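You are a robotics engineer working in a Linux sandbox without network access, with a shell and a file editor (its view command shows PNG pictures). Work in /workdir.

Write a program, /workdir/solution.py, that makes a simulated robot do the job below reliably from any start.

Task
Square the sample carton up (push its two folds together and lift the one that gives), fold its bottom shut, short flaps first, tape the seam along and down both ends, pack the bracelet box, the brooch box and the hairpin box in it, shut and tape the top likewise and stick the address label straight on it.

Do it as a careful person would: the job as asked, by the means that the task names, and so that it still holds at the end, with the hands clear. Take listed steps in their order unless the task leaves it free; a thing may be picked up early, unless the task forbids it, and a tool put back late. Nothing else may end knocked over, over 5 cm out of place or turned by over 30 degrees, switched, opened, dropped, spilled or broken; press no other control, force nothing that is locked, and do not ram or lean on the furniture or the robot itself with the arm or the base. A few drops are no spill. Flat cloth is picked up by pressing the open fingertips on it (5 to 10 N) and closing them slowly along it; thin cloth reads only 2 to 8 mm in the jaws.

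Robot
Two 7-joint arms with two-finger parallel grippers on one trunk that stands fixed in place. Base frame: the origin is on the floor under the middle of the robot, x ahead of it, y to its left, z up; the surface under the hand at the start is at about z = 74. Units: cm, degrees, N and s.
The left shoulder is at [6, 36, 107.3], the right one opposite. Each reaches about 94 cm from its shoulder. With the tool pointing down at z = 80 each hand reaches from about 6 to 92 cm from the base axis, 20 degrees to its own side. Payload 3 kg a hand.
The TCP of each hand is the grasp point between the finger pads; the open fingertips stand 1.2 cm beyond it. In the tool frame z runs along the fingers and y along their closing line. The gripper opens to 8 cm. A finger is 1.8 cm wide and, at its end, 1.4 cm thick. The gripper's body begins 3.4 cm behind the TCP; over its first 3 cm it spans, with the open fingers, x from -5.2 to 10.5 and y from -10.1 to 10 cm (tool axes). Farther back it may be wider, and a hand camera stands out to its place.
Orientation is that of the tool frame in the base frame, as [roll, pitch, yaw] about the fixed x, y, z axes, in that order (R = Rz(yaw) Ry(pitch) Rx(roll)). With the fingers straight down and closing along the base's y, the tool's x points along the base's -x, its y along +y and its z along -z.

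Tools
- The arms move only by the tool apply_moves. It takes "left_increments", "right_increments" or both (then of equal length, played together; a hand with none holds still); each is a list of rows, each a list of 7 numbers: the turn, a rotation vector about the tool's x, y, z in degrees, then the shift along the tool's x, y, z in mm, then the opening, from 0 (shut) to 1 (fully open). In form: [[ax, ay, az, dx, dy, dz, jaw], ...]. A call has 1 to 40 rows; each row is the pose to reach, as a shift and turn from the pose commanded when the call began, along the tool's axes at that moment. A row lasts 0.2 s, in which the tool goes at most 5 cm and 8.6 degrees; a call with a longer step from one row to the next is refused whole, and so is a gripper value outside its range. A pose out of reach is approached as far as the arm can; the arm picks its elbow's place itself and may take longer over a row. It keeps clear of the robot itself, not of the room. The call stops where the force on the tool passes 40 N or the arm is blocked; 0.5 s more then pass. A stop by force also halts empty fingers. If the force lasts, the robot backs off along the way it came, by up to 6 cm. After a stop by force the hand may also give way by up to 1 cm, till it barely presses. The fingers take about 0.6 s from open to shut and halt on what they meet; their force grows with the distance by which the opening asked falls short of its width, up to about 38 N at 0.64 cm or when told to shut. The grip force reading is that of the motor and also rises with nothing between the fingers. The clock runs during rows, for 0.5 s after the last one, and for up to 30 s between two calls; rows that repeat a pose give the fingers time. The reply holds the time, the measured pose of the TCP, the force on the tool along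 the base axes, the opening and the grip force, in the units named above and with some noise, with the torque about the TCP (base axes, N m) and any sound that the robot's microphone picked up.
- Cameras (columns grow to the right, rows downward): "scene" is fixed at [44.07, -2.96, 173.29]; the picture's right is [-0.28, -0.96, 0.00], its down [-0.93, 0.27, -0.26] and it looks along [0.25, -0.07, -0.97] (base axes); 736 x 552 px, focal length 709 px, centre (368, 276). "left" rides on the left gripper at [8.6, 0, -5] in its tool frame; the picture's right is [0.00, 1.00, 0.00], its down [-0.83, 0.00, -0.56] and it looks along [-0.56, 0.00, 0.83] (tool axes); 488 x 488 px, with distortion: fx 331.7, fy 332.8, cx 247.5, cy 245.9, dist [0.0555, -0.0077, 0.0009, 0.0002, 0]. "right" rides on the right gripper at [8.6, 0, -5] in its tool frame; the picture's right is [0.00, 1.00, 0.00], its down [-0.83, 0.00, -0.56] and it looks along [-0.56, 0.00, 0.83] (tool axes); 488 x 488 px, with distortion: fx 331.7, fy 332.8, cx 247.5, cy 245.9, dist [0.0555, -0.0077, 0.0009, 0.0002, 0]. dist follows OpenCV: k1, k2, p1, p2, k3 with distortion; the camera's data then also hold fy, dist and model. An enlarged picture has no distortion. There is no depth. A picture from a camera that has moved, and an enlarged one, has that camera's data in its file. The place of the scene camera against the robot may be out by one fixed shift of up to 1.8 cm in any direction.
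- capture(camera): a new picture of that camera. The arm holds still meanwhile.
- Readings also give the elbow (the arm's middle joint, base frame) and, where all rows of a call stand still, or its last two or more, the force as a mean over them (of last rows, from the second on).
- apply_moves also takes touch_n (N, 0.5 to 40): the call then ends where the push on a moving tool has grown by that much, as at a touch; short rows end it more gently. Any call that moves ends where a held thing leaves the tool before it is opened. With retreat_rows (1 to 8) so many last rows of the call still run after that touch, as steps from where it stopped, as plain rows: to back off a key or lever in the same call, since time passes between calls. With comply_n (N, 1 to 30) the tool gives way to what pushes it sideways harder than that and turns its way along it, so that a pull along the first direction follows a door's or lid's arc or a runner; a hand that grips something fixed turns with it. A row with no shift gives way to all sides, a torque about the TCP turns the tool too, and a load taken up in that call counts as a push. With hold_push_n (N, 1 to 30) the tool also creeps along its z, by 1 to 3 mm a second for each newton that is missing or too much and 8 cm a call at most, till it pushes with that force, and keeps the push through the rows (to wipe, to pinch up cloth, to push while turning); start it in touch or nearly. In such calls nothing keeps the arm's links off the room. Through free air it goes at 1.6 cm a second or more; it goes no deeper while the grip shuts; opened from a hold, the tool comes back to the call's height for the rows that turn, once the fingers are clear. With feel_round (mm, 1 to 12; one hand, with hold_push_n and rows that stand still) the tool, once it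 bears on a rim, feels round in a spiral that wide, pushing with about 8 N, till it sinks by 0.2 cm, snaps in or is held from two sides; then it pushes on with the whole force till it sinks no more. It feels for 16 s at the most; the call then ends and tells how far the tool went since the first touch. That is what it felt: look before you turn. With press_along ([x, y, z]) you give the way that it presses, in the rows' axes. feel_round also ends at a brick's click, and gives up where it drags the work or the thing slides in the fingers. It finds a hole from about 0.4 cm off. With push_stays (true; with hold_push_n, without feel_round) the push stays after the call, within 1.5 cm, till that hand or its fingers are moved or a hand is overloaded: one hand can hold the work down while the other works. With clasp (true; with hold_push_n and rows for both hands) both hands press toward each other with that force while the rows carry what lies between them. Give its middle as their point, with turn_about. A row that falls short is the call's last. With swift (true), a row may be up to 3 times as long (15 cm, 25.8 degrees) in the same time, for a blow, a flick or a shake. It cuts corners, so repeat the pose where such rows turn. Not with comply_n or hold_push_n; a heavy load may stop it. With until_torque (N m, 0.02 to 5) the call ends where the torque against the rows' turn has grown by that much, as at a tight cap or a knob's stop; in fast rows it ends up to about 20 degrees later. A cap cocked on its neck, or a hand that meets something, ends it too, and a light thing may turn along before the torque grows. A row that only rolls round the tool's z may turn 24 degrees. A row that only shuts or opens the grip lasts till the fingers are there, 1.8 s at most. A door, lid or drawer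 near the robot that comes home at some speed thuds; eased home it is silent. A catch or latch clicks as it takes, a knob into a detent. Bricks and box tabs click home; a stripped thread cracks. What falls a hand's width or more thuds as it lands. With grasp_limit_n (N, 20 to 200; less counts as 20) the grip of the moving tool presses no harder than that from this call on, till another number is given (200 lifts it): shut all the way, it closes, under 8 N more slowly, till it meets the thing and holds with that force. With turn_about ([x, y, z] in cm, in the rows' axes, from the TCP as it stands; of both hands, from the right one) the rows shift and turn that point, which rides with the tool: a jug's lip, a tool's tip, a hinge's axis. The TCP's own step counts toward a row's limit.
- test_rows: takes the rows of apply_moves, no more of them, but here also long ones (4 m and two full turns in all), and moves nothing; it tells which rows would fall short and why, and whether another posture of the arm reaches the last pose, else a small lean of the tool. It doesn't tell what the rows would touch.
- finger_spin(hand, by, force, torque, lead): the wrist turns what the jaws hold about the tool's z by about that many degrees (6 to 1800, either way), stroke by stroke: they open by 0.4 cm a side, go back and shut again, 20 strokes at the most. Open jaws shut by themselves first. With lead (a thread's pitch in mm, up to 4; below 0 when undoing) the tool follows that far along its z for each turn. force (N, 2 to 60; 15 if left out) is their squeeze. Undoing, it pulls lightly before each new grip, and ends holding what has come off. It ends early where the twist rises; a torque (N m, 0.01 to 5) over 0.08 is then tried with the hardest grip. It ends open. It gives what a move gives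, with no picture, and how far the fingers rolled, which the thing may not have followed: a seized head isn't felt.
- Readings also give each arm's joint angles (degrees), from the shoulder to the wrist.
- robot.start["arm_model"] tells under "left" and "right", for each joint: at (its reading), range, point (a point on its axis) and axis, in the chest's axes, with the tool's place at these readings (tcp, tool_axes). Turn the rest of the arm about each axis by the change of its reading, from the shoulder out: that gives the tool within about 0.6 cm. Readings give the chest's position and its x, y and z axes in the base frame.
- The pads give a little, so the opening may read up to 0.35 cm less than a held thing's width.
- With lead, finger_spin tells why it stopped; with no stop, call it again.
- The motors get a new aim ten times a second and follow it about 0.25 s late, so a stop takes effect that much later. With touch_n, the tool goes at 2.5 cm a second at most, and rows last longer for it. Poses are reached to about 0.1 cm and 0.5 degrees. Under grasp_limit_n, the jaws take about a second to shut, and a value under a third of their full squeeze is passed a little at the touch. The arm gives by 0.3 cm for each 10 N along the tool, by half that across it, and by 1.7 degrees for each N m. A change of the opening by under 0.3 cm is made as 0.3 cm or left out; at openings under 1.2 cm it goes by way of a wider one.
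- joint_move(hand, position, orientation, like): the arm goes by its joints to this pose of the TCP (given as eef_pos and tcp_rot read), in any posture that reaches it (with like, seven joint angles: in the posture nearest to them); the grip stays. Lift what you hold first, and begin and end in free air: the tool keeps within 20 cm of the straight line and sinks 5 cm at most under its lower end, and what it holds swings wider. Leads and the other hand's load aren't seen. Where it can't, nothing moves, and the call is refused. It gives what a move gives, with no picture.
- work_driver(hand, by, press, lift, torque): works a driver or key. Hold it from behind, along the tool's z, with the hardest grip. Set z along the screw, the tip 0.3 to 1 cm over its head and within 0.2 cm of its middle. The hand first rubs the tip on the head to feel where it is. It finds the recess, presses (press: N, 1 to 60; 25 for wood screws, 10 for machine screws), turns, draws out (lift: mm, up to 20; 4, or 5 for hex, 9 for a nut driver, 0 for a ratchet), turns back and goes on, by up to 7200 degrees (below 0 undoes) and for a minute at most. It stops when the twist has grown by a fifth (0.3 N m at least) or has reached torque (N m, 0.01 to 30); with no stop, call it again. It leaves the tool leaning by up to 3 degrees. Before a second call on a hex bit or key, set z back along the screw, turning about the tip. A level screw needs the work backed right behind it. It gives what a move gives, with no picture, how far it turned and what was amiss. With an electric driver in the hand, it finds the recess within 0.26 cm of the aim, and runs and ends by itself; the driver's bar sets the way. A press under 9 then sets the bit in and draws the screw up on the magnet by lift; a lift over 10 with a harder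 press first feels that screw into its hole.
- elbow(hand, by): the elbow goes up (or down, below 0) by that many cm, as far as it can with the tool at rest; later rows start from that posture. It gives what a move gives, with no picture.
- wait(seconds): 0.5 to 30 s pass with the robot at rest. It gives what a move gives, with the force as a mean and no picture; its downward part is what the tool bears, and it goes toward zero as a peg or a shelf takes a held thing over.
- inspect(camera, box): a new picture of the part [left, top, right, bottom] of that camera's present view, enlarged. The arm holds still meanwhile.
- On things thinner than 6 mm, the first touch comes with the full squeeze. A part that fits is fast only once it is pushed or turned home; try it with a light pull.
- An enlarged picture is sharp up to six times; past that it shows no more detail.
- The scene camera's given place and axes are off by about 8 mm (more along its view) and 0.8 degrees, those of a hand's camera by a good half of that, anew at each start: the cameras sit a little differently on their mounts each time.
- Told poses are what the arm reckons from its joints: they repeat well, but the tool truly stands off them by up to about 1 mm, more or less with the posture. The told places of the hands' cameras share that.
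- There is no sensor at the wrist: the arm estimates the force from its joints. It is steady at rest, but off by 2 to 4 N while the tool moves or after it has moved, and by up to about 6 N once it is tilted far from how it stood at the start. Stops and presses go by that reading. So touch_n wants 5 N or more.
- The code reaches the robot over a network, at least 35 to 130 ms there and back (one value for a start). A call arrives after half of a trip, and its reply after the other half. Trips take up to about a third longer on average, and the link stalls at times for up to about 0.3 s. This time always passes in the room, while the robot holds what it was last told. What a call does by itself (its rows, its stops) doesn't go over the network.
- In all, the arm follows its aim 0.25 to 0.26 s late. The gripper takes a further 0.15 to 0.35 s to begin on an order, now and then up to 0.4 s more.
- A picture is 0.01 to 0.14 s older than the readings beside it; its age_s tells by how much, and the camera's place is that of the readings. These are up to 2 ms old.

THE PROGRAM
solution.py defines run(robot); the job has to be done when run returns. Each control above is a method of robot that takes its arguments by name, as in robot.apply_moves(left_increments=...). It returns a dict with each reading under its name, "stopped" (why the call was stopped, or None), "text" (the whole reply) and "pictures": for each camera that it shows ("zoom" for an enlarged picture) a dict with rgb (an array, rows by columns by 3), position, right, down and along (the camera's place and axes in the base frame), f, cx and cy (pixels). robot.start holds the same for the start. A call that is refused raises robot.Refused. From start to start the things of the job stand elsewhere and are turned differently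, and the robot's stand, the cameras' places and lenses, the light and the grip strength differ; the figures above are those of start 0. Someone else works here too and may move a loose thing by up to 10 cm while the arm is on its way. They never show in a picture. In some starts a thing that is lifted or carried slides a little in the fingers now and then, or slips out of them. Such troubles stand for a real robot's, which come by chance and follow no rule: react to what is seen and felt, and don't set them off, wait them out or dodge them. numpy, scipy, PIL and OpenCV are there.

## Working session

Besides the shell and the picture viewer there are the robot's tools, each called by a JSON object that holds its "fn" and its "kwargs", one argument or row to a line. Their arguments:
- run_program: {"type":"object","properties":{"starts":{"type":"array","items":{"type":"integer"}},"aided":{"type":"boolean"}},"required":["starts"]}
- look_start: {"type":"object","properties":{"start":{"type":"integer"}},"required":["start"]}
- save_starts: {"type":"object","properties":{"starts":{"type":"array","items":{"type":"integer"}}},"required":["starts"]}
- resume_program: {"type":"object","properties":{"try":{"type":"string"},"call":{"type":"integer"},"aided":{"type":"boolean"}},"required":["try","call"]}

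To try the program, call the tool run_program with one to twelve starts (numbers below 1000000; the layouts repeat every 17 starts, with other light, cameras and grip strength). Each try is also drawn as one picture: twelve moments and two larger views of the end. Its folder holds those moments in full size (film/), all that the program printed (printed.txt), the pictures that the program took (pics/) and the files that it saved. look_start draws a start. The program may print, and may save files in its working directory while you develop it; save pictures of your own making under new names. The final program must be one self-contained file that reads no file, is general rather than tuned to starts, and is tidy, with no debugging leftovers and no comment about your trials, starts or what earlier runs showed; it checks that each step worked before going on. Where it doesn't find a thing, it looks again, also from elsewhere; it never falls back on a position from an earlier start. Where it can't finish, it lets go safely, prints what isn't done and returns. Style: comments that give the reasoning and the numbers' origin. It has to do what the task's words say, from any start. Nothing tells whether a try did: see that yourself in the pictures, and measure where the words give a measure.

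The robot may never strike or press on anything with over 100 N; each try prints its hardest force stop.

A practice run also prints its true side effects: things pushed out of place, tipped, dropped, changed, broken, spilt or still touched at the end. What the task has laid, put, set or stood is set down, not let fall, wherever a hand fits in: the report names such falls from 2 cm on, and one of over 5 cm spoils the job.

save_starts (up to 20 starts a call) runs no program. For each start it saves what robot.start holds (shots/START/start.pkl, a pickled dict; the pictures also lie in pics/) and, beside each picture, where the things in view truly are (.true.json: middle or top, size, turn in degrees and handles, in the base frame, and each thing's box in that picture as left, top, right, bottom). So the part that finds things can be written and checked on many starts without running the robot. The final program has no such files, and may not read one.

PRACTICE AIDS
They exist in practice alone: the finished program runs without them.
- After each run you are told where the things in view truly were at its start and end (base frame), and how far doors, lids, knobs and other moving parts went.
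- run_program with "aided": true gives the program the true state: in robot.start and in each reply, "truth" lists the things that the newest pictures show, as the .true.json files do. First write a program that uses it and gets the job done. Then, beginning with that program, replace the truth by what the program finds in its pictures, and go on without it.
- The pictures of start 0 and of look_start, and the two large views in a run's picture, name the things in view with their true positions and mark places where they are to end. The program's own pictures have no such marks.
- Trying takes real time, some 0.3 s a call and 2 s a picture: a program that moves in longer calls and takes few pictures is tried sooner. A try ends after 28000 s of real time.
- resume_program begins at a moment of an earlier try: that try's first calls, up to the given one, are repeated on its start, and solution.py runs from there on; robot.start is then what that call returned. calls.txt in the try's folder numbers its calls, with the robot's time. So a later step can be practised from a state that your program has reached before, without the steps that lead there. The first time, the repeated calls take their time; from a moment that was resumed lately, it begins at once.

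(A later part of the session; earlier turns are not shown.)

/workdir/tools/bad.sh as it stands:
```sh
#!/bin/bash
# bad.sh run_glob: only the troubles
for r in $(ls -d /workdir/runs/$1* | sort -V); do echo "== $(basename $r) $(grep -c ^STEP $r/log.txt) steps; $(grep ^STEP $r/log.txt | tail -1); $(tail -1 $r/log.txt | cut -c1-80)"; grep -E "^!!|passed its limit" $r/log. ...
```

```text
truly, at the start (base frame, cm): sample carton middle [63.1, -24.3, 74.2], turned -62.0 degrees; bracelet box middle [67.3, -3.8, 75.6], turned -69.0 degrees; sample carton inside top [59.4, -26.3, 81.8], turned -62.0 degrees; brooch box middle [59.4, 14.4, 75.8], turned -2.0 degrees; hairpin box middle [71.6, 16.2, 75.5], turned -143.0 degrees; address label middle [88.0, 6.0, 81.5], turned -62.0 degrees; sample carton left bottom flap middle [54.2, -25.1, 74.8], turned to 0.0 degrees (shut 90.0, open 0.0); sample carton front bottom flap middle [55.5, -28.4, 74.2], turned to 0.0 degrees (shut 90.0, open 0.0); sample carton back bottom flap middle [62.6, -41.6, 75.1], turned to 0.0 degrees (shut 90.0, open 0.0); sample carton left wall middle [61.4, -21.2, 74.8], turned to 2.0 degrees (shut 90.0, open 0.0); sample carton back wall middle [70.2, -37.5, 75.1], turned to 178.0 degrees (shut 90.0, open 0.0); sample carton left top flap middle [68.7, -17.3, 74.8], turned to 0.0 degrees (shut 90.0, open 0.0); sample carton front top flap middle [70.7, -20.2, 74.2], turned to 0.0 degrees (shut 90.0, open 0.0); sample carton back top flap middle [77.8, -33.4, 75.1], turned to 0.0 degrees (shut 90.0, open 0.0); label feeder middle [90.3, 7.2, 77.7], turned -62.0 degrees; blue tape gun middle [76.6, -56.6, 76.9], turned 18.0 degrees
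truly, at the end (base frame, cm): sample carton middle [60.9, -11.0, 79.0], turned -59.0 degrees; address label middle [57.7, -13.1, 84.0], turned -149.0 degrees; sample carton right top flap middle [58.0, -21.6, 83.1], turned to 94.8 degrees (shut 90.0, open 0.0); sample carton back top flap middle [51.3, -17.4, 83.8], turned to 90.4 degrees (shut 90.0, open 0.0); sample carton right wall middle [60.1, -24.8, 79.0], turned to 87.4 degrees (shut 90.0, open 0.0); sample carton back wall middle [48.0, -19.4, 79.0], turned to 92.6 degrees (shut 90.0, open 0.0); sample carton front top flap middle [57.6, -12.9, 83.8], turned to 90.4 degrees (shut 90.0, open 0.0); sample carton left top flap middle [50.8, -8.8, 83.1], turned to 95.1 degrees (shut 90.0, open 0.0)
truly, parts that move: sample carton left bottom flap turns from 90 (shut) to 0 (open) degrees: 0 at the start, 0 to 145.5 on the way, 89.7 at the end; sample carton front bottom flap turns from 90 (shut) to 0 (open) degrees: 0 at the start, -0.6 to 90.5 on the way, 90 at the end; sample carton back bottom flap turns from 90 (shut) to 0 (open) degrees: 0 at the start, -6.9 to 90.5 on the way, 90 at the end; sample carton left wall turns from 90 (shut) to 0 (open) degrees: 2 at the start, 2 to 107.4 on the way, 87.4 at the end; sample carton back wall turns from 90 (shut) to 0 (open) degrees: 178 at the start, 72.6 to 178 on the way, 92.6 at the end; sample carton left top flap turns from 90 (shut) to 0 (open) degrees: 0 at the start, -1.1 to 157 on the way, 95.1 at the end; sample carton front top flap turns from 90 (shut) to 0 (open) degrees: 0 at the start, -138.4 to 90.4 on the way, 90.4 at the end; sample carton back top flap turns from 90 (shut) to 0 (open) degrees: 0 at the start, -149.7 to 90.5 on the way, 90.4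 at the end
Setback: stopped in row 15 (left hand): the held thing left the tool; the commanded pose is now the measured one
Setback: stopped in row 13 (right hand): the held thing left the tool; the commanded pose is now the measured one

start 149: the program ran to its end; ended at 1234 s after 542 calls; force stops 1, the hardest at 40 N; side effects: none; picture: runs/118_start149/film.png
truly, at the start (base frame, cm): bracelet box middle [59.8, -7.0, 75.6], turned -177.0 degrees; sample carton inside top [75.7, -24.3, 81.8], turned -157.0 degrees; brooch box middle [45.8, 0.4, 75.8], turned -57.0 degrees; hairpin box middle [83.0, 20.6, 75.5], turned 166.0 degrees; address label middle [78.4, 3.5, 81.5], turned -96.0 degrees; sample carton right bottom flap middle [57.1, -27.8, 74.4], turned to -0.0 degrees (shut 90.0, open 0.0); sample carton right wall middle [60.3, -35.4, 74.4], turned to 2.0 degrees (shut 90.0, open 0.0); sample carton back bottom flap middle [60.2, -26.1, 75.1], turned to 0.0 degrees (shut 90.0, open 0.0); sample carton back wall middle [63.5, -34.0, 75.1], turned to 178.0 degrees (shut 90.0, open 0.0); label feeder middle [81.0, 3.2, 77.7], turned -96.0 degrees; sample carton right top flap middle [63.6, -43.0, 74.4], turned to -0.0 degrees (shut 90.0, open 0.0); sample carton back top flap middle [66.9, -42.0, 75.1], turned to 0.0 degrees (shut 90.0, open 0.0); sample carton front bottom flap middle [73.9, -20.2, 74.2], turned to 0.0 degrees (shut 90.0, open 0.0); sample carton left bottom flap middle [77.3, -19.2, 74.8], turned to 0.0 degrees (shut 90.0, open 0.0)
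truly, at the end (base frame, cm): sample carton middle [61.2, -10.8, 79.0], turned -58.0 degrees; address label middle [58.0, -12.9, 84.0], turned -148.0 degrees; sample carton right top flap middle [58.6, -21.5, 83.1], turned to 95.3 degrees (shut 90.0, open 0.0); sample carton back top flap middle [51.7, -17.5, 83.8], turned to 90.4 degrees (shut 90.0, open 0.0); sample carton right wall middle [60.7, -24.7, 79.0], turned to 87.4 degrees (shut 90.0, open 0.0); sample carton back wall middle [48.5, -19.5, 79.0], turned to 92.6 degrees (shut 90.0, open 0.0); sample carton front top flap middle [57.9, -12.8, 83.8], turned to 90.4 degrees (shut 90.0, open 0.0); sample carton left top flap middle [51.1, -8.8, 83.1], turned to 94.7 degrees (shut 90.0, open 0.0)
truly, parts that move: sample carton right bottom flap turns from 90 (shut) to 0 (open) degrees: -0 at the start, -0.2 to 160.8 on the way, 90.4 at the end; sample carton right wall turns from 90 (shut) to 0 (open) degrees: 2 at the start, 2 to 107.2 on the way, 87.4 at the end; sample carton back bottom flap turns from 90 (shut) to 0 (open) degrees: 0 at the start, -7.1 to 90.6 on the way, 90 at the end; sample carton back wall turns from 90 (shut) to 0 (open) degrees: 178 at the start, 72.8 to 178 on the way, 92.6 at the end; sample carton right top flap turns from 90 (shut) to 0 (open) degrees: -0 at the start, -0 to 156.6 on the way, 95.3 at the end; sample carton back top flap turns from 90 (shut) to 0 (open) degrees: 0 at the start, -149.1 to 90.5 on the way, 90.4 at the end; sample carton front bottom flap turns from 90 (shut) to 0 (open) degrees: 0 at the start, -0.4 to 90.5 on the way, 90 at the end; sample carton left bottom flap turns from 90 (shut) to 0 (open) degrees: 0 at the start, 0 to 147.2 on the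 way, 89.7 at the end
Setback: stopped in row 1 (left hand): the force on the tool passed its limit at 40 N (the readings are from after the stop); the commanded pose is now the measured one
Setback: stopped in row 5 (left hand): the held thing left the tool; the commanded pose is now the measured one

start 150: the program ran to its end; ended at 904 s after 396 calls; force stops 0; side effects: none; picture: runs/118_start150/film.png
truly, at the start (base frame, cm): bracelet box middle [52.6, 10.9, 75.6], turned -41.0 degrees; sample carton inside top [56.1, -17.9, 81.8], turned -101.0 degrees; brooch box middle [64.7, -0.6, 75.8], turned 37.0 degrees; hairpin box middle [59.0, 26.7, 75.5], turned 178.0 degrees; address label middle [80.5, 9.7, 81.5], turned -108.0 degrees; sample carton back wall middle [57.5, -33.4, 75.1], turned to 178.0 degrees (shut 90.0, open 0.0); sample carton back top flap middle [65.9, -35.0, 75.1], turned to 0.0 degrees (shut 90.0, open 0.0); sample carton back bottom flap middle [49.0, -31.8, 75.1], turned to 0.0 degrees (shut 90.0, open 0.0); sample carton front top flap middle [68.7, -20.2, 74.2], turned to 0.0 degrees (shut 90.0, open 0.0); sample carton front bottom flap middle [51.8, -17.0, 74.2], turned to 0.0 degrees (shut 90.0, open 0.0); sample carton left wall middle [60.9, -15.2, 74.8], turned to 2.0 degrees (shut 90.0, open 0.0); sample carton left top flap middle [69.0, -16.7, 74.8], turned to 0.0 degrees (shut 90.0, open 0.0); label feeder middle [82.9, 8.9, 77.7], turned -108.0 degrees; blue tape gun middle [63.1, -55.5, 76.9], turned 7.0 degrees; sample carton left bottom flap middle [52.8, -13.7, 74.8], turned to 0.0 degrees (shut 90.0, open 0.0); leaflet middle [91.2, -31.1, 87.3], turned -92.0 degrees
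truly, at the end (base frame, cm): sample carton middle [60.1, -10.4, 79.0], turned -58.0 degrees; address label middle [57.4, -13.0, 84.0], turned -147.0 degrees; sample carton right top flap middle [57.7, -21.1, 83.0], turned to 96.1 degrees (shut 90.0, open 0.0); sample carton back top flap middle [50.7, -17.1, 83.8], turned to 90.4 degrees (shut 90.0, open 0.0); sample carton right wall middle [59.8, -24.2, 79.0], turned to 87.4 degrees (shut 90.0, open 0.0); blue tape gun middle [63.2, -55.5, 76.9], turned 8.0 degrees; sample carton back wall middle [47.5, -19.1, 79.0], turned to 92.6 degrees (shut 90.0, open 0.0); sample carton front top flap middle [56.9, -12.4, 83.8], turned to 90.4 degrees (shut 90.0, open 0.0); sample carton left top flap middle [50.0, -8.4, 83.2], turned to 93.9 degrees (shut 90.0, open 0.0)
truly, parts that move: sample carton back wall turns from 90 (shut) to 0 (open) degrees: 178 at the start, 72.5 to 178 on the way, 92.6 at the end; sample carton back top flap turns from 90 (shut) to 0 (open) degrees: 0 at the start, -149.9 to 90.5 on the way, 90.4 at the end; sample carton back bottom flap turns from 90 (shut) to 0 (open) degrees: 0 at the start, -6.8 to 90.5 on the way, 90 at the end; sample carton front top flap turns from 90 (shut) to 0 (open) degrees: 0 at the start, -138.5 to 90.4 on the way, 90.4 at the end; sample carton front bottom flap turns from 90 (shut) to 0 (open) degrees: 0 at the start, -0.3 to 90.4 on the way, 90 at the end; sample carton left wall turns from 90 (shut) to 0 (open) degrees: 2 at the start, 2 to 107.5 on the way, 87.4 at the end; sample carton left top flap turns from 90 (shut) to 0 (open) degrees: 0 at the start, -0.9 to 153.9 on the way, 93.9 at the end; sample carton left bottom flap turns from 90 (shut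) to 0 (open) degrees: 0 at the start, 0 to 145.7 on the way, 89.7 at the end

start 151: the program ran to its end; ended at 1002 s after 429 calls; force stops 0; side effects: none; picture: runs/118_start151/film.png
truly, at the start (base frame, cm): sample carton middle [68.3, -8.3, 74.2], turned -91.0 degrees; bracelet box middle [71.2, 10.9, 75.6], turned -99.0 degrees; sample carton inside top [64.1, -8.2, 81.8], turned -91.0 degrees; brooch box middle [53.4, 9.0, 75.8], turned -12.0 degrees; hairpin box middle [68.7, 27.9, 75.5], turned 110.0 degrees; address label middle [86.0, 8.8, 81.5], turned -74.0 degrees; sample carton back bottom flap middle [59.4, -23.1, 75.1], turned to 0.0 degrees (shut 90.0, open 0.0); sample carton front bottom flap middle [59.7, -8.1, 74.2], turned to 0.0 degrees (shut 90.0, open 0.0); sample carton right bottom flap middle [59.7, -26.6, 74.4], turned to -0.0 degrees (shut 90.0, open 0.0); sample carton back wall middle [68.0, -23.3, 75.1], turned to 178.0 degrees (shut 90.0, open 0.0); sample carton left bottom flap middle [60.1, -4.6, 74.8], turned to 0.0 degrees (shut 90.0, open 0.0); sample carton right wall middle [68.0, -26.8, 74.4], turned to 2.0 degrees (shut 90.0, open 0.0); sample carton left wall middle [68.3, -4.8, 74.8], turned to 2.0 degrees (shut 90.0, open 0.0); sample carton back top flap middle [76.7, -23.4, 75.1], turned to 0.0 degrees (shut 90.0, open 0.0); sample carton right top flap middle [76.2, -26.9, 74.4], turned to -0.0 degrees (shut 90.0, open 0.0); sample carton front top flap middle [76.9, -8.4, 74.2], turned to 0.0 degrees (shut 90.0, open 0.0)
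truly, at the end (base frame, cm): sample carton middle [57.8, -8.6, 79.0], turned -59.0 degrees; address label middle [54.8, -11.1, 84.0], turned -149.0 degrees; sample carton right top flap middle [55.1, -19.3, 83.1], turned to 95.4 degrees (shut 90.0, open 0.0); sample carton back top flap middle [48.3, -15.1, 83.8], turned to 90.4 degrees (shut 90.0, open 0.0); sample carton right wall middle [57.2, -22.4, 79.0], turned to 87.4 degrees (shut 90.0, open 0.0); sample carton back wall middle [45.0, -17.1, 79.0], turned to 92.6 degrees (shut 90.0, open 0.0); blue tape gun middle [70.4, -53.9, 76.9], turned 24.0 degrees; sample carton front top flap middle [54.5, -10.6, 83.8], turned to 90.4 degrees (shut 90.0, open 0.0)
truly, parts that move: sample carton back bottom flap turns from 90 (shut) to 0 (open) degrees: 0 at the start, -6.7 to 90.6 on the way, 89.9 at the end; sample carton front bottom flap turns from 90 (shut) to 0 (open) degrees: 0 at the start, -0.4 to 90.5 on the way, 90 at the end; sample carton right bottom flap turns from 90 (shut) to 0 (open) degrees: -0 at the start, -0.2 to 160.6 on the way, 89.7 at the end; sample carton back wall turns from 90 (shut) to 0 (open) degrees: 178 at the start, 73.4 to 178 on the way, 92.6 at the end; sample carton left bottom flap turns from 90 (shut) to 0 (open) degrees: 0 at the start, 0 to 148.6 on the way, 89.7 at the end; sample carton right wall turns from 90 (shut) to 0 (open) degrees: 2 at the start, 2 to 106.6 on the way, 87.4 at the end; sample carton left wall turns from 90 (shut) to 0 (open) degrees: 2 at the start, 2 to 106.6 on the way, 87.4 at the end; sample carton back top flap turns from 90 (shut) to 0 (open) degrees: 0 at the start, -149.6 to 90.5 on the way, 90.4 at the end

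start 152: the program ran to its end; ended at 1019 s after 445 calls; force stops 0; side effects: none; picture: runs/118_start152/film.png
truly, at the start (base frame, cm): sample carton middle [69.8, -32.6, 74.2], turned -108.0 degrees; bracelet box middle [57.3, -14.4, 75.6], turned 70.0 degrees; sample carton inside top [65.8, -31.3, 81.8], turned -108.0 degrees; brooch box middle [69.8, -8.7, 75.8], turned -6.0 degrees; hairpin box middle [68.8, 7.2, 75.5], turned 11.0 degrees; address label middle [81.8, -0.3, 81.5], turned -86.0 degrees; label feeder middle [84.4, -0.2, 77.7], turned -86.0 degrees; sample carton back bottom flap middle [57.0, -44.3, 75.1], turned to 0.0 degrees (shut 90.0, open 0.0); sample carton left bottom flap middle [63.0, -26.8, 74.8], turned to 0.0 degrees (shut 90.0, open 0.0); sample carton right bottom flap middle [56.3, -47.7, 74.4], turned to -0.0 degrees (shut 90.0, open 0.0); sample carton front bottom flap middle [61.6, -30.0, 74.2], turned to 0.0 degrees (shut 90.0, open 0.0); sample carton left wall middle [70.8, -29.3, 74.8], turned to 2.0 degrees (shut 90.0, open 0.0); sample carton back wall middle [65.2, -46.9, 75.1], turned to 178.0 degrees (shut 90.0, open 0.0)
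truly, at the end (base frame, cm): sample carton middle [58.9, -17.5, 79.0], turned -59.0 degrees; address label middle [55.7, -19.5, 84.0], turned -148.0 degrees; sample carton right top flap middle [56.2, -28.1, 83.1], turned to 94.2 degrees (shut 90.0, open 0.0); sample carton back top flap middle [49.4, -24.0, 83.8], turned to 90.3 degrees (shut 90.0, open 0.0); sample carton back wall middle [46.1, -26.0, 79.0], turned to 92.6 degrees (shut 90.0, open 0.0); sample carton right wall middle [58.3, -31.3, 79.0], turned to 87.4 degrees (shut 90.0, open 0.0); sample carton front top flap middle [55.7, -19.5, 83.8], turned to 90.4 degrees (shut 90.0, open 0.0); sample carton left top flap middle [48.8, -15.4, 83.1], turned to 95.5 degrees (shut 90.0, open 0.0); sample carton left wall middle [46.7, -12.2, 79.0], turned to 87.4 degrees (shut 90.0, open 0.0); blue tape gun middle [65.2, -65.5, 76.9], turned -20.0 degrees
truly, parts that move: sample carton back bottom flap turns from 90 (shut) to 0 (open) degrees: 0 at the start, -7 to 90.5 on the way, 90 at the end; sample carton left bottom flap turns from 90 (shut) to 0 (open) degrees: 0 at the start, 0 to 147.4 on the way, 89.7 at the end; sample carton right bottom flap turns from 90 (shut) to 0 (open) degrees: -0 at the start, -0.3 to 159.8 on the way, 89.9 at the end; sample carton front bottom flap turns from 90 (shut) to 0 (open) degrees: 0 at the start, -0.7 to 90.4 on the way, 90 at the end; sample carton left wall turns from 90 (shut) to 0 (open) degrees: 2 at the start, 2 to 106.5 on the way, 87.4 at the end; sample carton back wall turns from 90 (shut) to 0 (open) degrees: 178 at the start, 73.5 to 178 on the way, 92.6 at the end; sample carton right wall turns from 90 (shut) to 0 (open) degrees: 2 at the start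, 2 to 106.5 on the way, 87.4 at the end; sample carton back top flap turns from 90 (shut) to 0 (open) degrees: 0 at the start, -149.4 to 90.4 on the way, 90.3 at the end

start 153: the program ran to its end; ended at 935 s after 411 calls; force stops 0; side effects: none; picture: runs/118_start153/film.png
truly, at the start (base frame, cm): sample carton middle [64.8, -18.4, 74.2], turned -82.0 degrees; bracelet box middle [69.3, 1.3, 75.6], turned -71.0 degrees; sample carton inside top [60.6, -19.0, 81.8], turned -82.0 degrees; brooch box middle [57.4, 5.7, 75.8], turned -169.0 degrees; hairpin box middle [51.8, 20.1, 75.5], turned 26.0 degrees; address label middle [73.2, 19.3, 81.5], turned -100.0 degrees; label feeder middle [75.7, 18.8, 77.7], turned -100.0 degrees; sample carton front bottom flap middle [56.2, -19.6, 74.2], turned to 0.0 degrees (shut 90.0, open 0.0); sample carton left bottom flap middle [56.1, -16.1, 74.8], turned to 0.0 degrees (shut 90.0, open 0.0); sample carton back bottom flap middle [58.3, -34.5, 75.1], turned to 0.0 degrees (shut 90.0, open 0.0); sample carton left wall middle [64.3, -14.9, 74.8], turned to 2.0 degrees (shut 90.0, open 0.0); sample carton back wall middle [66.8, -33.3, 75.1], turned to 178.0 degrees (shut 90.0, open 0.0); sample carton left top flap middle [72.4, -13.8, 74.8], turned to 0.0 degrees (shut 90.0, open 0.0); sample carton front top flap middle [73.3, -17.2, 74.2], turned to 0.0 degrees (shut 90.0, open 0.0); sample carton back top flap middle [75.4, -32.1, 75.1], turned to 0.0 degrees (shut 90.0, open 0.0); blue tape gun middle [66.7, -51.7, 76.9], turned -23.0 degrees
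truly, at the end (base frame, cm): sample carton middle [61.1, -8.1, 79.0], turned -59.0 degrees; address label middle [58.4, -10.5, 84.0], turned -149.0 degrees; sample carton right top flap middle [58.4, -18.8, 83.0], turned to 96.3 degrees (shut 90.0, open 0.0); sample carton back top flap middle [51.6, -14.7, 83.8], turned to 90.4 degrees (shut 90.0, open 0.0); sample carton right wall middle [60.5, -21.9, 79.0], turned to 87.4 degrees (shut 90.0, open 0.0); blue tape gun middle [67.3, -51.8, 76.9], turned -23.0 degrees; sample carton back wall middle [48.3, -16.6, 79.0], turned to 92.6 degrees (shut 90.0, open 0.0); sample carton front top flap middle [57.8, -10.1, 83.8], turned to 90.4 degrees (shut 90.0, open 0.0)
truly, parts that move: sample carton front bottom flap turns from 90 (shut) to 0 (open) degrees: 0 at the start, -0.4 to 90.5 on the way, 90 at the end; sample carton left bottom flap turns from 90 (shut) to 0 (open) degrees: 0 at the start, 0 to 146.9 on the way, 89.7 at the end; sample carton back bottom flap turns from 90 (shut) to 0 (open) degrees: 0 at the start, -6.7 to 90.5 on the way, 90 at the end; sample carton left wall turns from 90 (shut) to 0 (open) degrees: 2 at the start, 2 to 107.3 on the way, 87.4 at the end; sample carton back wall turns from 90 (shut) to 0 (open) degrees: 178 at the start, 72.7 to 178 on the way, 92.6 at the end; sample carton left top flap turns from 90 (shut) to 0 (open) degrees: 0 at the start, -1.1 to 154.6 on the way, 93.8 at the end; sample carton front top flap turns from 90 (shut) to 0 (open) degrees: 0 at the start, -139.3 to 90.4 on the way, 90.4 at the end; sample carton back top flap turns from 90 (shut) to 0 (open) degrees: 0 at the start, -148.8 to 90.5 on the way, 90.4 at the end

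start 154: the program ran to its end; ended at 1040 s after 456 calls; force stops 0; side effects: none; picture: runs/118_start154/film.png
truly, at the start (base frame, cm): bracelet box middle [63.6, -7.4, 75.6], turned 43.0 degrees; sample carton inside top [56.8, -27.4, 81.8], turned -172.0 degrees; brooch box middle [49.9, 20.5, 75.8], turned -126.0 degrees; hairpin box middle [48.9, 7.1, 75.5], turned 39.0 degrees; address label middle [79.3, 2.9, 81.5], turned -65.0 degrees; sample carton left top flap middle [61.9, -39.3, 74.8], turned to 0.0 degrees (shut 90.0, open 0.0); sample carton front top flap middle [58.5, -40.1, 74.2], turned to 0.0 degrees (shut 90.0, open 0.0); sample carton back top flap middle [43.7, -42.1, 75.1], turned to 0.0 degrees (shut 90.0, open 0.0); sample carton left wall middle [60.8, -31.1, 74.8], turned to 2.0 degrees (shut 90.0, open 0.0); sample carton back wall middle [42.5, -33.6, 75.1], turned to 178.0 degrees (shut 90.0, open 0.0); sample carton left bottom flap middle [59.7, -22.9, 74.8], turned to 0.0 degrees (shut 90.0, open 0.0); sample carton front bottom flap middle [56.2, -23.0, 74.2], turned to 0.0 degrees (shut 90.0, open 0.0); sample carton back bottom flap middle [41.3, -25.0, 75.1], turned to 0.0 degrees (shut 90.0, open 0.0); blue tape gun middle [63.8, -63.4, 76.9], turned -9.0 degrees; sample carton right bottom flap middle [37.9, -25.9, 74.4], turned to -0.0 degrees (shut 90.0, open 0.0); leaflet middle [90.6, -30.2, 87.3], turned -78.0 degrees
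truly, at the end (base frame, cm): sample carton middle [58.5, -19.8, 79.0], turned -58.0 degrees; address label middle [55.2, -21.9, 84.0], turned -148.0 degrees; sample carton right top flap middle [55.9, -30.5, 83.2], turned to 93.9 degrees (shut 90.0, open 0.0); sample carton back top flap middle [49.1, -26.4, 83.8], turned to 90.3 degrees (shut 90.0, open 0.0); sample carton back wall middle [45.8, -28.4, 79.0], turned to 92.6 degrees (shut 90.0, open 0.0); sample carton right wall middle [58.1, -33.6, 79.0], turned to 87.4 degrees (shut 90.0, open 0.0); sample carton front top flap middle [55.3, -21.8, 83.8], turned to 90.4 degrees (shut 90.0, open 0.0); sample carton left top flap middle [48.4, -17.8, 83.0], turned to 95.9 degrees (shut 90.0, open 0.0); blue tape gun middle [63.8, -63.4, 76.9], turned -9.0 degrees; sample carton left wall middle [46.3, -14.6, 79.0], turned to 87.4 degrees (shut 90.0, open 0.0)
truly, parts that move: sample carton left top flap turns from 90 (shut) to 0 (open) degrees: 0 at the start, -1 to 157.8 on the way, 95.9 at the end; sample carton front top flap turns from 90 (shut) to 0 (open) degrees: 0 at the start, -138.2 to 90.5 on the way, 90.4 at the end; sample carton back top flap turns from 90 (shut) to 0 (open) degrees: 0 at the start, -150 to 90.4 on the way, 90.3 at the end; sample carton left wall turns from 90 (shut) to 0 (open) degrees: 2 at the start, 2 to 107 on the way, 87.4 at the end; sample carton back wall turns from 90 (shut) to 0 (open) degrees: 178 at the start, 73 to 178 on the way, 92.6 at the end; sample carton left bottom flap turns from 90 (shut) to 0 (open) degrees: 0 at the start, 0 to 143.4 on the way, 89.7 at the end; sample carton front bottom flap turns from 90 (shut) to 0 (open) degrees: 0 at the start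, -0.3 to 90.6 on the way, 90 at the end; sample carton back bottom flap turns from 90 (shut) to 0 (open) degrees: 0 at the start, -6.6 to 90.6 on the way, 90 at the end

start 155: the program ran to its end; ended at 1873 s after 803 calls; force stops 0; side effects: none; picture: runs/118_start155/film.png
truly, at the start (base frame, cm): bracelet box middle [69.7, -5.2, 75.6], turned 139.0 degrees; sample carton inside top [70.3, -24.6, 81.8], turned -175.0 degrees; brooch box middle [55.0, -9.6, 75.8], turned 152.0 degrees; hairpin box middle [65.8, 8.3, 75.5], turned 34.0 degrees; address label middle [84.4, -2.2, 81.5], turned -84.0 degrees; sample carton back top flap middle [56.5, -38.7, 75.1], turned to 0.0 degrees (shut 90.0, open 0.0); sample carton right top flap middle [52.9, -38.6, 74.4], turned to -0.0 degrees (shut 90.0, open 0.0); sample carton back wall middle [55.8, -30.1, 75.1], turned to 178.0 degrees (shut 90.0, open 0.0); sample carton front top flap middle [71.4, -37.4, 74.2], turned to 0.0 degrees (shut 90.0, open 0.0); sample carton back bottom flap middle [55.0, -21.5, 75.1], turned to 0.0 degrees (shut 90.0, open 0.0); sample carton left top flap middle [74.9, -36.7, 74.8], turned to 0.0 degrees (shut 90.0, open 0.0); sample carton left wall middle [74.2, -28.5, 74.8], turned to 2.0 degrees (shut 90.0, open 0.0); sample carton front bottom flap middle [70.0, -20.2, 74.2], turned to 0.0 degrees (shut 90.0, open 0.0); sample carton left bottom flap middle [73.5, -20.3, 74.8], turned to 0.0 degrees (shut 90.0, open 0.0); label feeder middle [87.0, -1.9, 77.7], turned -84.0 degrees; blue tape gun middle [65.4, -68.9, 76.9], turned 15.0 degrees
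truly, at the end (base frame, cm): sample carton middle [52.1, -10.6, 79.0], turned -59.0 degrees; address label middle [48.7, -13.0, 84.0], turned -149.0 degrees; sample carton right top flap middle [49.3, -21.2, 83.1], turned to 94.6 degrees (shut 90.0, open 0.0); sample carton right wall middle [51.4, -24.4, 79.0], turned to 87.4 degrees (shut 90.0, open 0.0); sample carton back top flap middle [42.5, -17.1, 83.8], turned to 90.4 degrees (shut 90.0, open 0.0); sample carton back wall middle [39.2, -19.1, 79.0], turned to 92.6 degrees (shut 90.0, open 0.0); sample carton front top flap middle [48.8, -12.5, 83.8], turned to 90.5 degrees (shut 90.0, open 0.0); sample carton left top flap middle [42.0, -8.4, 83.0], turned to 96.4 degrees (shut 90.0, open 0.0)
truly, parts that move: sample carton back top flap turns from 90 (shut) to 0 (open) degrees: 0 at the start, -148.7 to 90.5 on the way, 90.4 at the end; sample carton right top flap turns from 90 (shut) to 0 (open) degrees: -0 at the start, -0 to 154.1 on the way, 94.6 at the end; sample carton back wall turns from 90 (shut) to 0 (open) degrees: 178 at the start, 73.1 to 178 on the way, 92.6 at the end; sample carton front top flap turns from 90 (shut) to 0 (open) degrees: 0 at the start, -138.3 to 90.5 on the way, 90.5 at the end; sample carton back bottom flap turns from 90 (shut) to 0 (open) degrees: 0 at the start, -6.4 to 90.5 on the way, 90 at the end; sample carton left top flap turns from 90 (shut) to 0 (open) degrees: 0 at the start, -1.2 to 157.5 on the way, 96.4 at the end; sample carton left wall turns from 90 (shut) to 0 (open) degrees: 2 at the start, 2 to 106.9 on the way, 87.4 at the end; sample carton front bottom flap turns from 90 (shut) to 0 (open) degrees: 0 at the start, -0.5 to 90.5 on the way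, 90 at the end
Setback: stopped in row 5 (left hand): the held thing left the tool; the commanded pose is now the measured one
Setback: stopped in row 6 (right hand): the held thing left the tool; the commanded pose is now the measured one
Setback: stopped in row 6 (left hand): the held thing left the tool; the commanded pose is now the measured one

start 156: the program ran to its end; ended at 1070 s after 484 calls; force stops 0; side effects: none; picture: runs/118_start156/film.png
truly, at the start (base frame, cm): sample carton middle [72.8, -31.5, 74.2], turned -86.0 degrees; bracelet box middle [73.4, -12.2, 75.6], turned -14.0 degrees; sample carton inside top [68.6, -31.8, 81.8], turned -86.0 degrees; brooch box middle [63.6, -8.8, 75.8], turned 126.0 degrees; hairpin box middle [69.7, 8.7, 75.5], turned -90.0 degrees; address label middle [84.8, -0.9, 81.5], turned -92.0 degrees; sample carton back bottom flap middle [65.1, -47.0, 75.1], turned to 0.0 degrees (shut 90.0, open 0.0); sample carton front bottom flap middle [64.1, -32.1, 74.2], turned to 0.0 degrees (shut 90.0, open 0.0); sample carton right bottom flap middle [65.7, -50.5, 74.4], turned to -0.0 degrees (shut 90.0, open 0.0); sample carton left bottom flap middle [64.3, -28.5, 74.8], turned to 0.0 degrees (shut 90.0, open 0.0); sample carton back wall middle [73.7, -46.5, 75.1], turned to 178.0 degrees (shut 90.0, open 0.0); sample carton left wall middle [72.5, -28.0, 74.8], turned to 2.0 degrees (shut 90.0, open 0.0); sample carton back top flap middle [82.3, -45.9, 75.1], turned to 0.0 degrees (shut 90.0, open 0.0); sample carton front top flap middle [81.4, -31.0, 74.2], turned to 0.0 degrees (shut 90.0, open 0.0); sample carton left top flap middle [80.8, -27.5, 74.8], turned to 0.0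 degrees (shut 90.0, open 0.0); blue tape gun middle [70.3, -70.7, 76.9], turned 10.0 degrees
truly, at the end (base frame, cm): sample carton middle [54.8, -14.1, 79.0], turned -58.0 degrees; address label middle [51.4, -16.2, 84.0], turned -148.0 degrees; sample carton right top flap middle [52.3, -24.8, 83.0], turned to 96.8 degrees (shut 90.0, open 0.0); sample carton back top flap middle [45.4, -20.8, 83.8], turned to 90.4 degrees (shut 90.0, open 0.0); sample carton right wall middle [54.5, -27.9, 79.0], turned to 87.4 degrees (shut 90.0, open 0.0); sample carton back wall middle [42.2, -22.8, 79.0], turned to 92.6 degrees (shut 90.0, open 0.0); sample carton front top flap middle [51.6, -16.1, 83.8], turned to 90.4 degrees (shut 90.0, open 0.0); sample carton left top flap middle [44.7, -12.1, 83.1], turned to 94.9 degrees (shut 90.0, open 0.0)
truly, parts that move: sample carton back bottom flap turns from 90 (shut) to 0 (open) degrees: 0 at the start, -6.6 to 90.6 on the way, 90 at the end; sample carton front bottom flap turns from 90 (shut) to 0 (open) degrees: 0 at the start, -0.3 to 90.5 on the way, 90 at the end; sample carton right bottom flap turns from 90 (shut) to 0 (open) degrees: -0 at the start, -0.2 to 160.8 on the way, 89.9 at the end; sample carton left bottom flap turns from 90 (shut) to 0 (open) degrees: 0 at the start, 0 to 145.8 on the way, 89.7 at the end; sample carton back wall turns from 90 (shut) to 0 (open) degrees: 178 at the start, 73 to 178 on the way, 92.6 at the end; sample carton left wall turns from 90 (shut) to 0 (open) degrees: 2 at the start, 2 to 107 on the way, 87.4 at the end; sample carton back top flap turns from 90 (shut) to 0 (open) degrees: 0 at the start, -149.5 to 90.5 on the way, 90.4 at the end; sample carton front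 top flap turns from 90 (shut) to 0 (open) degrees: 0 at the start, -138.8 to 90.5 on the way, 90.4 at the end
Setback: the left camera could not be calibrated on the table
```

```bash
cd /workdir && tools/bad.sh 118 190 22
```

```text
== 118_start145 19 steps; STEP 18 pack call 511; HALT 523
!! unseen the carton is not to be seen e0.08 c0.00 #250
!! SETBACK #250 the carton is not to be seen pack:1390 carton:1035
!! SETBACK #295 the right hand fell short of its pose slide_carton:1598 take_carton:1581
!! SETBACK #336 the right hand fell short of its pose slide_carton:1598 take_carton:1581
!! SETBACK #377 the right hand fell short of its pose slide_carton:1598 take_carton:1581
!! SETBACK #418 the right hand fell short of its pose slide_carton:1598 take_carton:1581
!! SETBACK #459 the right hand fell short of its pose slide_carton:1598 take_carton:1581
!! SETBACK #523 stopped in row 6 (left hand): the held thing left the tool; the commanded pose is now the measured one pack:1389 carry_box:1358
== 118_start146 18 steps; STEP 17 stick_label call 377; DONE 415 []
== 118_start147 20 steps; STEP 19 stick_label call 475; DONE 513 []
!! SETBACK #32 stopped in row 6 (right hand): the held thing left the tool; the commanded pose is now the measured one clear_workplace:1266 set_box:1362
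!! SETBACK #317 stopped in row 30 (left hand): the held thing left the tool; the commanded pose is now the measured one pack:1389 carry_box:1358
== 118_start148 23 steps; STEP 22 stick_label call 543; DONE 582 []
!! SETBACK #258 stopped in row 15 (left hand): the held thing left the tool; the commanded pose is now the measured one pack:1389 carry_box:1358
!! SETBACK #403 stopped in row 13 (right hand): the held thing left the tool; the commanded pose is now the measured one tape_seam:1947 lay_gun:1779
== 118_start149 21 steps; STEP 20 stick_label call 504; DONE 542 []
#21 a L[82.9 20.6 78.4] F[-1 -0 1] w0.6 in row 1 (left hand): the force on the tool passed its limit at 40 N (the readings are from after the 
!! SETBACK #21 stopped in row 1 (left hand): the force on the tool passed its limit at 40 N (the readings are from after the stop); the commanded pose is n clear_workplace:1263 take_box:1338
!! SETBACK #347 stopped in row 5 (left hand): the held thing left the tool; the commanded pose is now the measured one pack:1389 carry_box:1358
== 118_start150 17 steps; STEP 16 stick_label call 358; DONE 396 []
== 118_start151 19 steps; STEP 18 stick_label call 390; DONE 428 []
== 118_start152 19 steps; STEP 18 stick_label call 405; DONE 443 []
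== 118_start153 18 steps; STEP 17 stick_label call 372; DONE 410 []
== 118_start154 19 steps; STEP 18 stick_label call 418; DONE 456 []
== 118_start155 28 steps; STEP 27 stick_label call 764; DONE 802 []
!! SETBACK #23 stopped in row 5 (left hand): the held thing left the tool; the commanded pose is now the measured one clear_workplace:1266 set_box:1362
!! SETBACK #233 stopped in row 6 (right hand): the held thing left the tool; the commanded pose is now the measured one tape_seam:1913 go:235
!! SETBACK #607 stopped in row 6 (left hand): the held thing left the tool; the commanded pose is now the measured one pack:1389 carry_box:1358
== 118_start156 20 steps; STEP 19 stick_label call 445; DONE 483 []
!! SETBACK #13 the left camera could not be calibrated on the table take_stock:1129 calibrate:854
```

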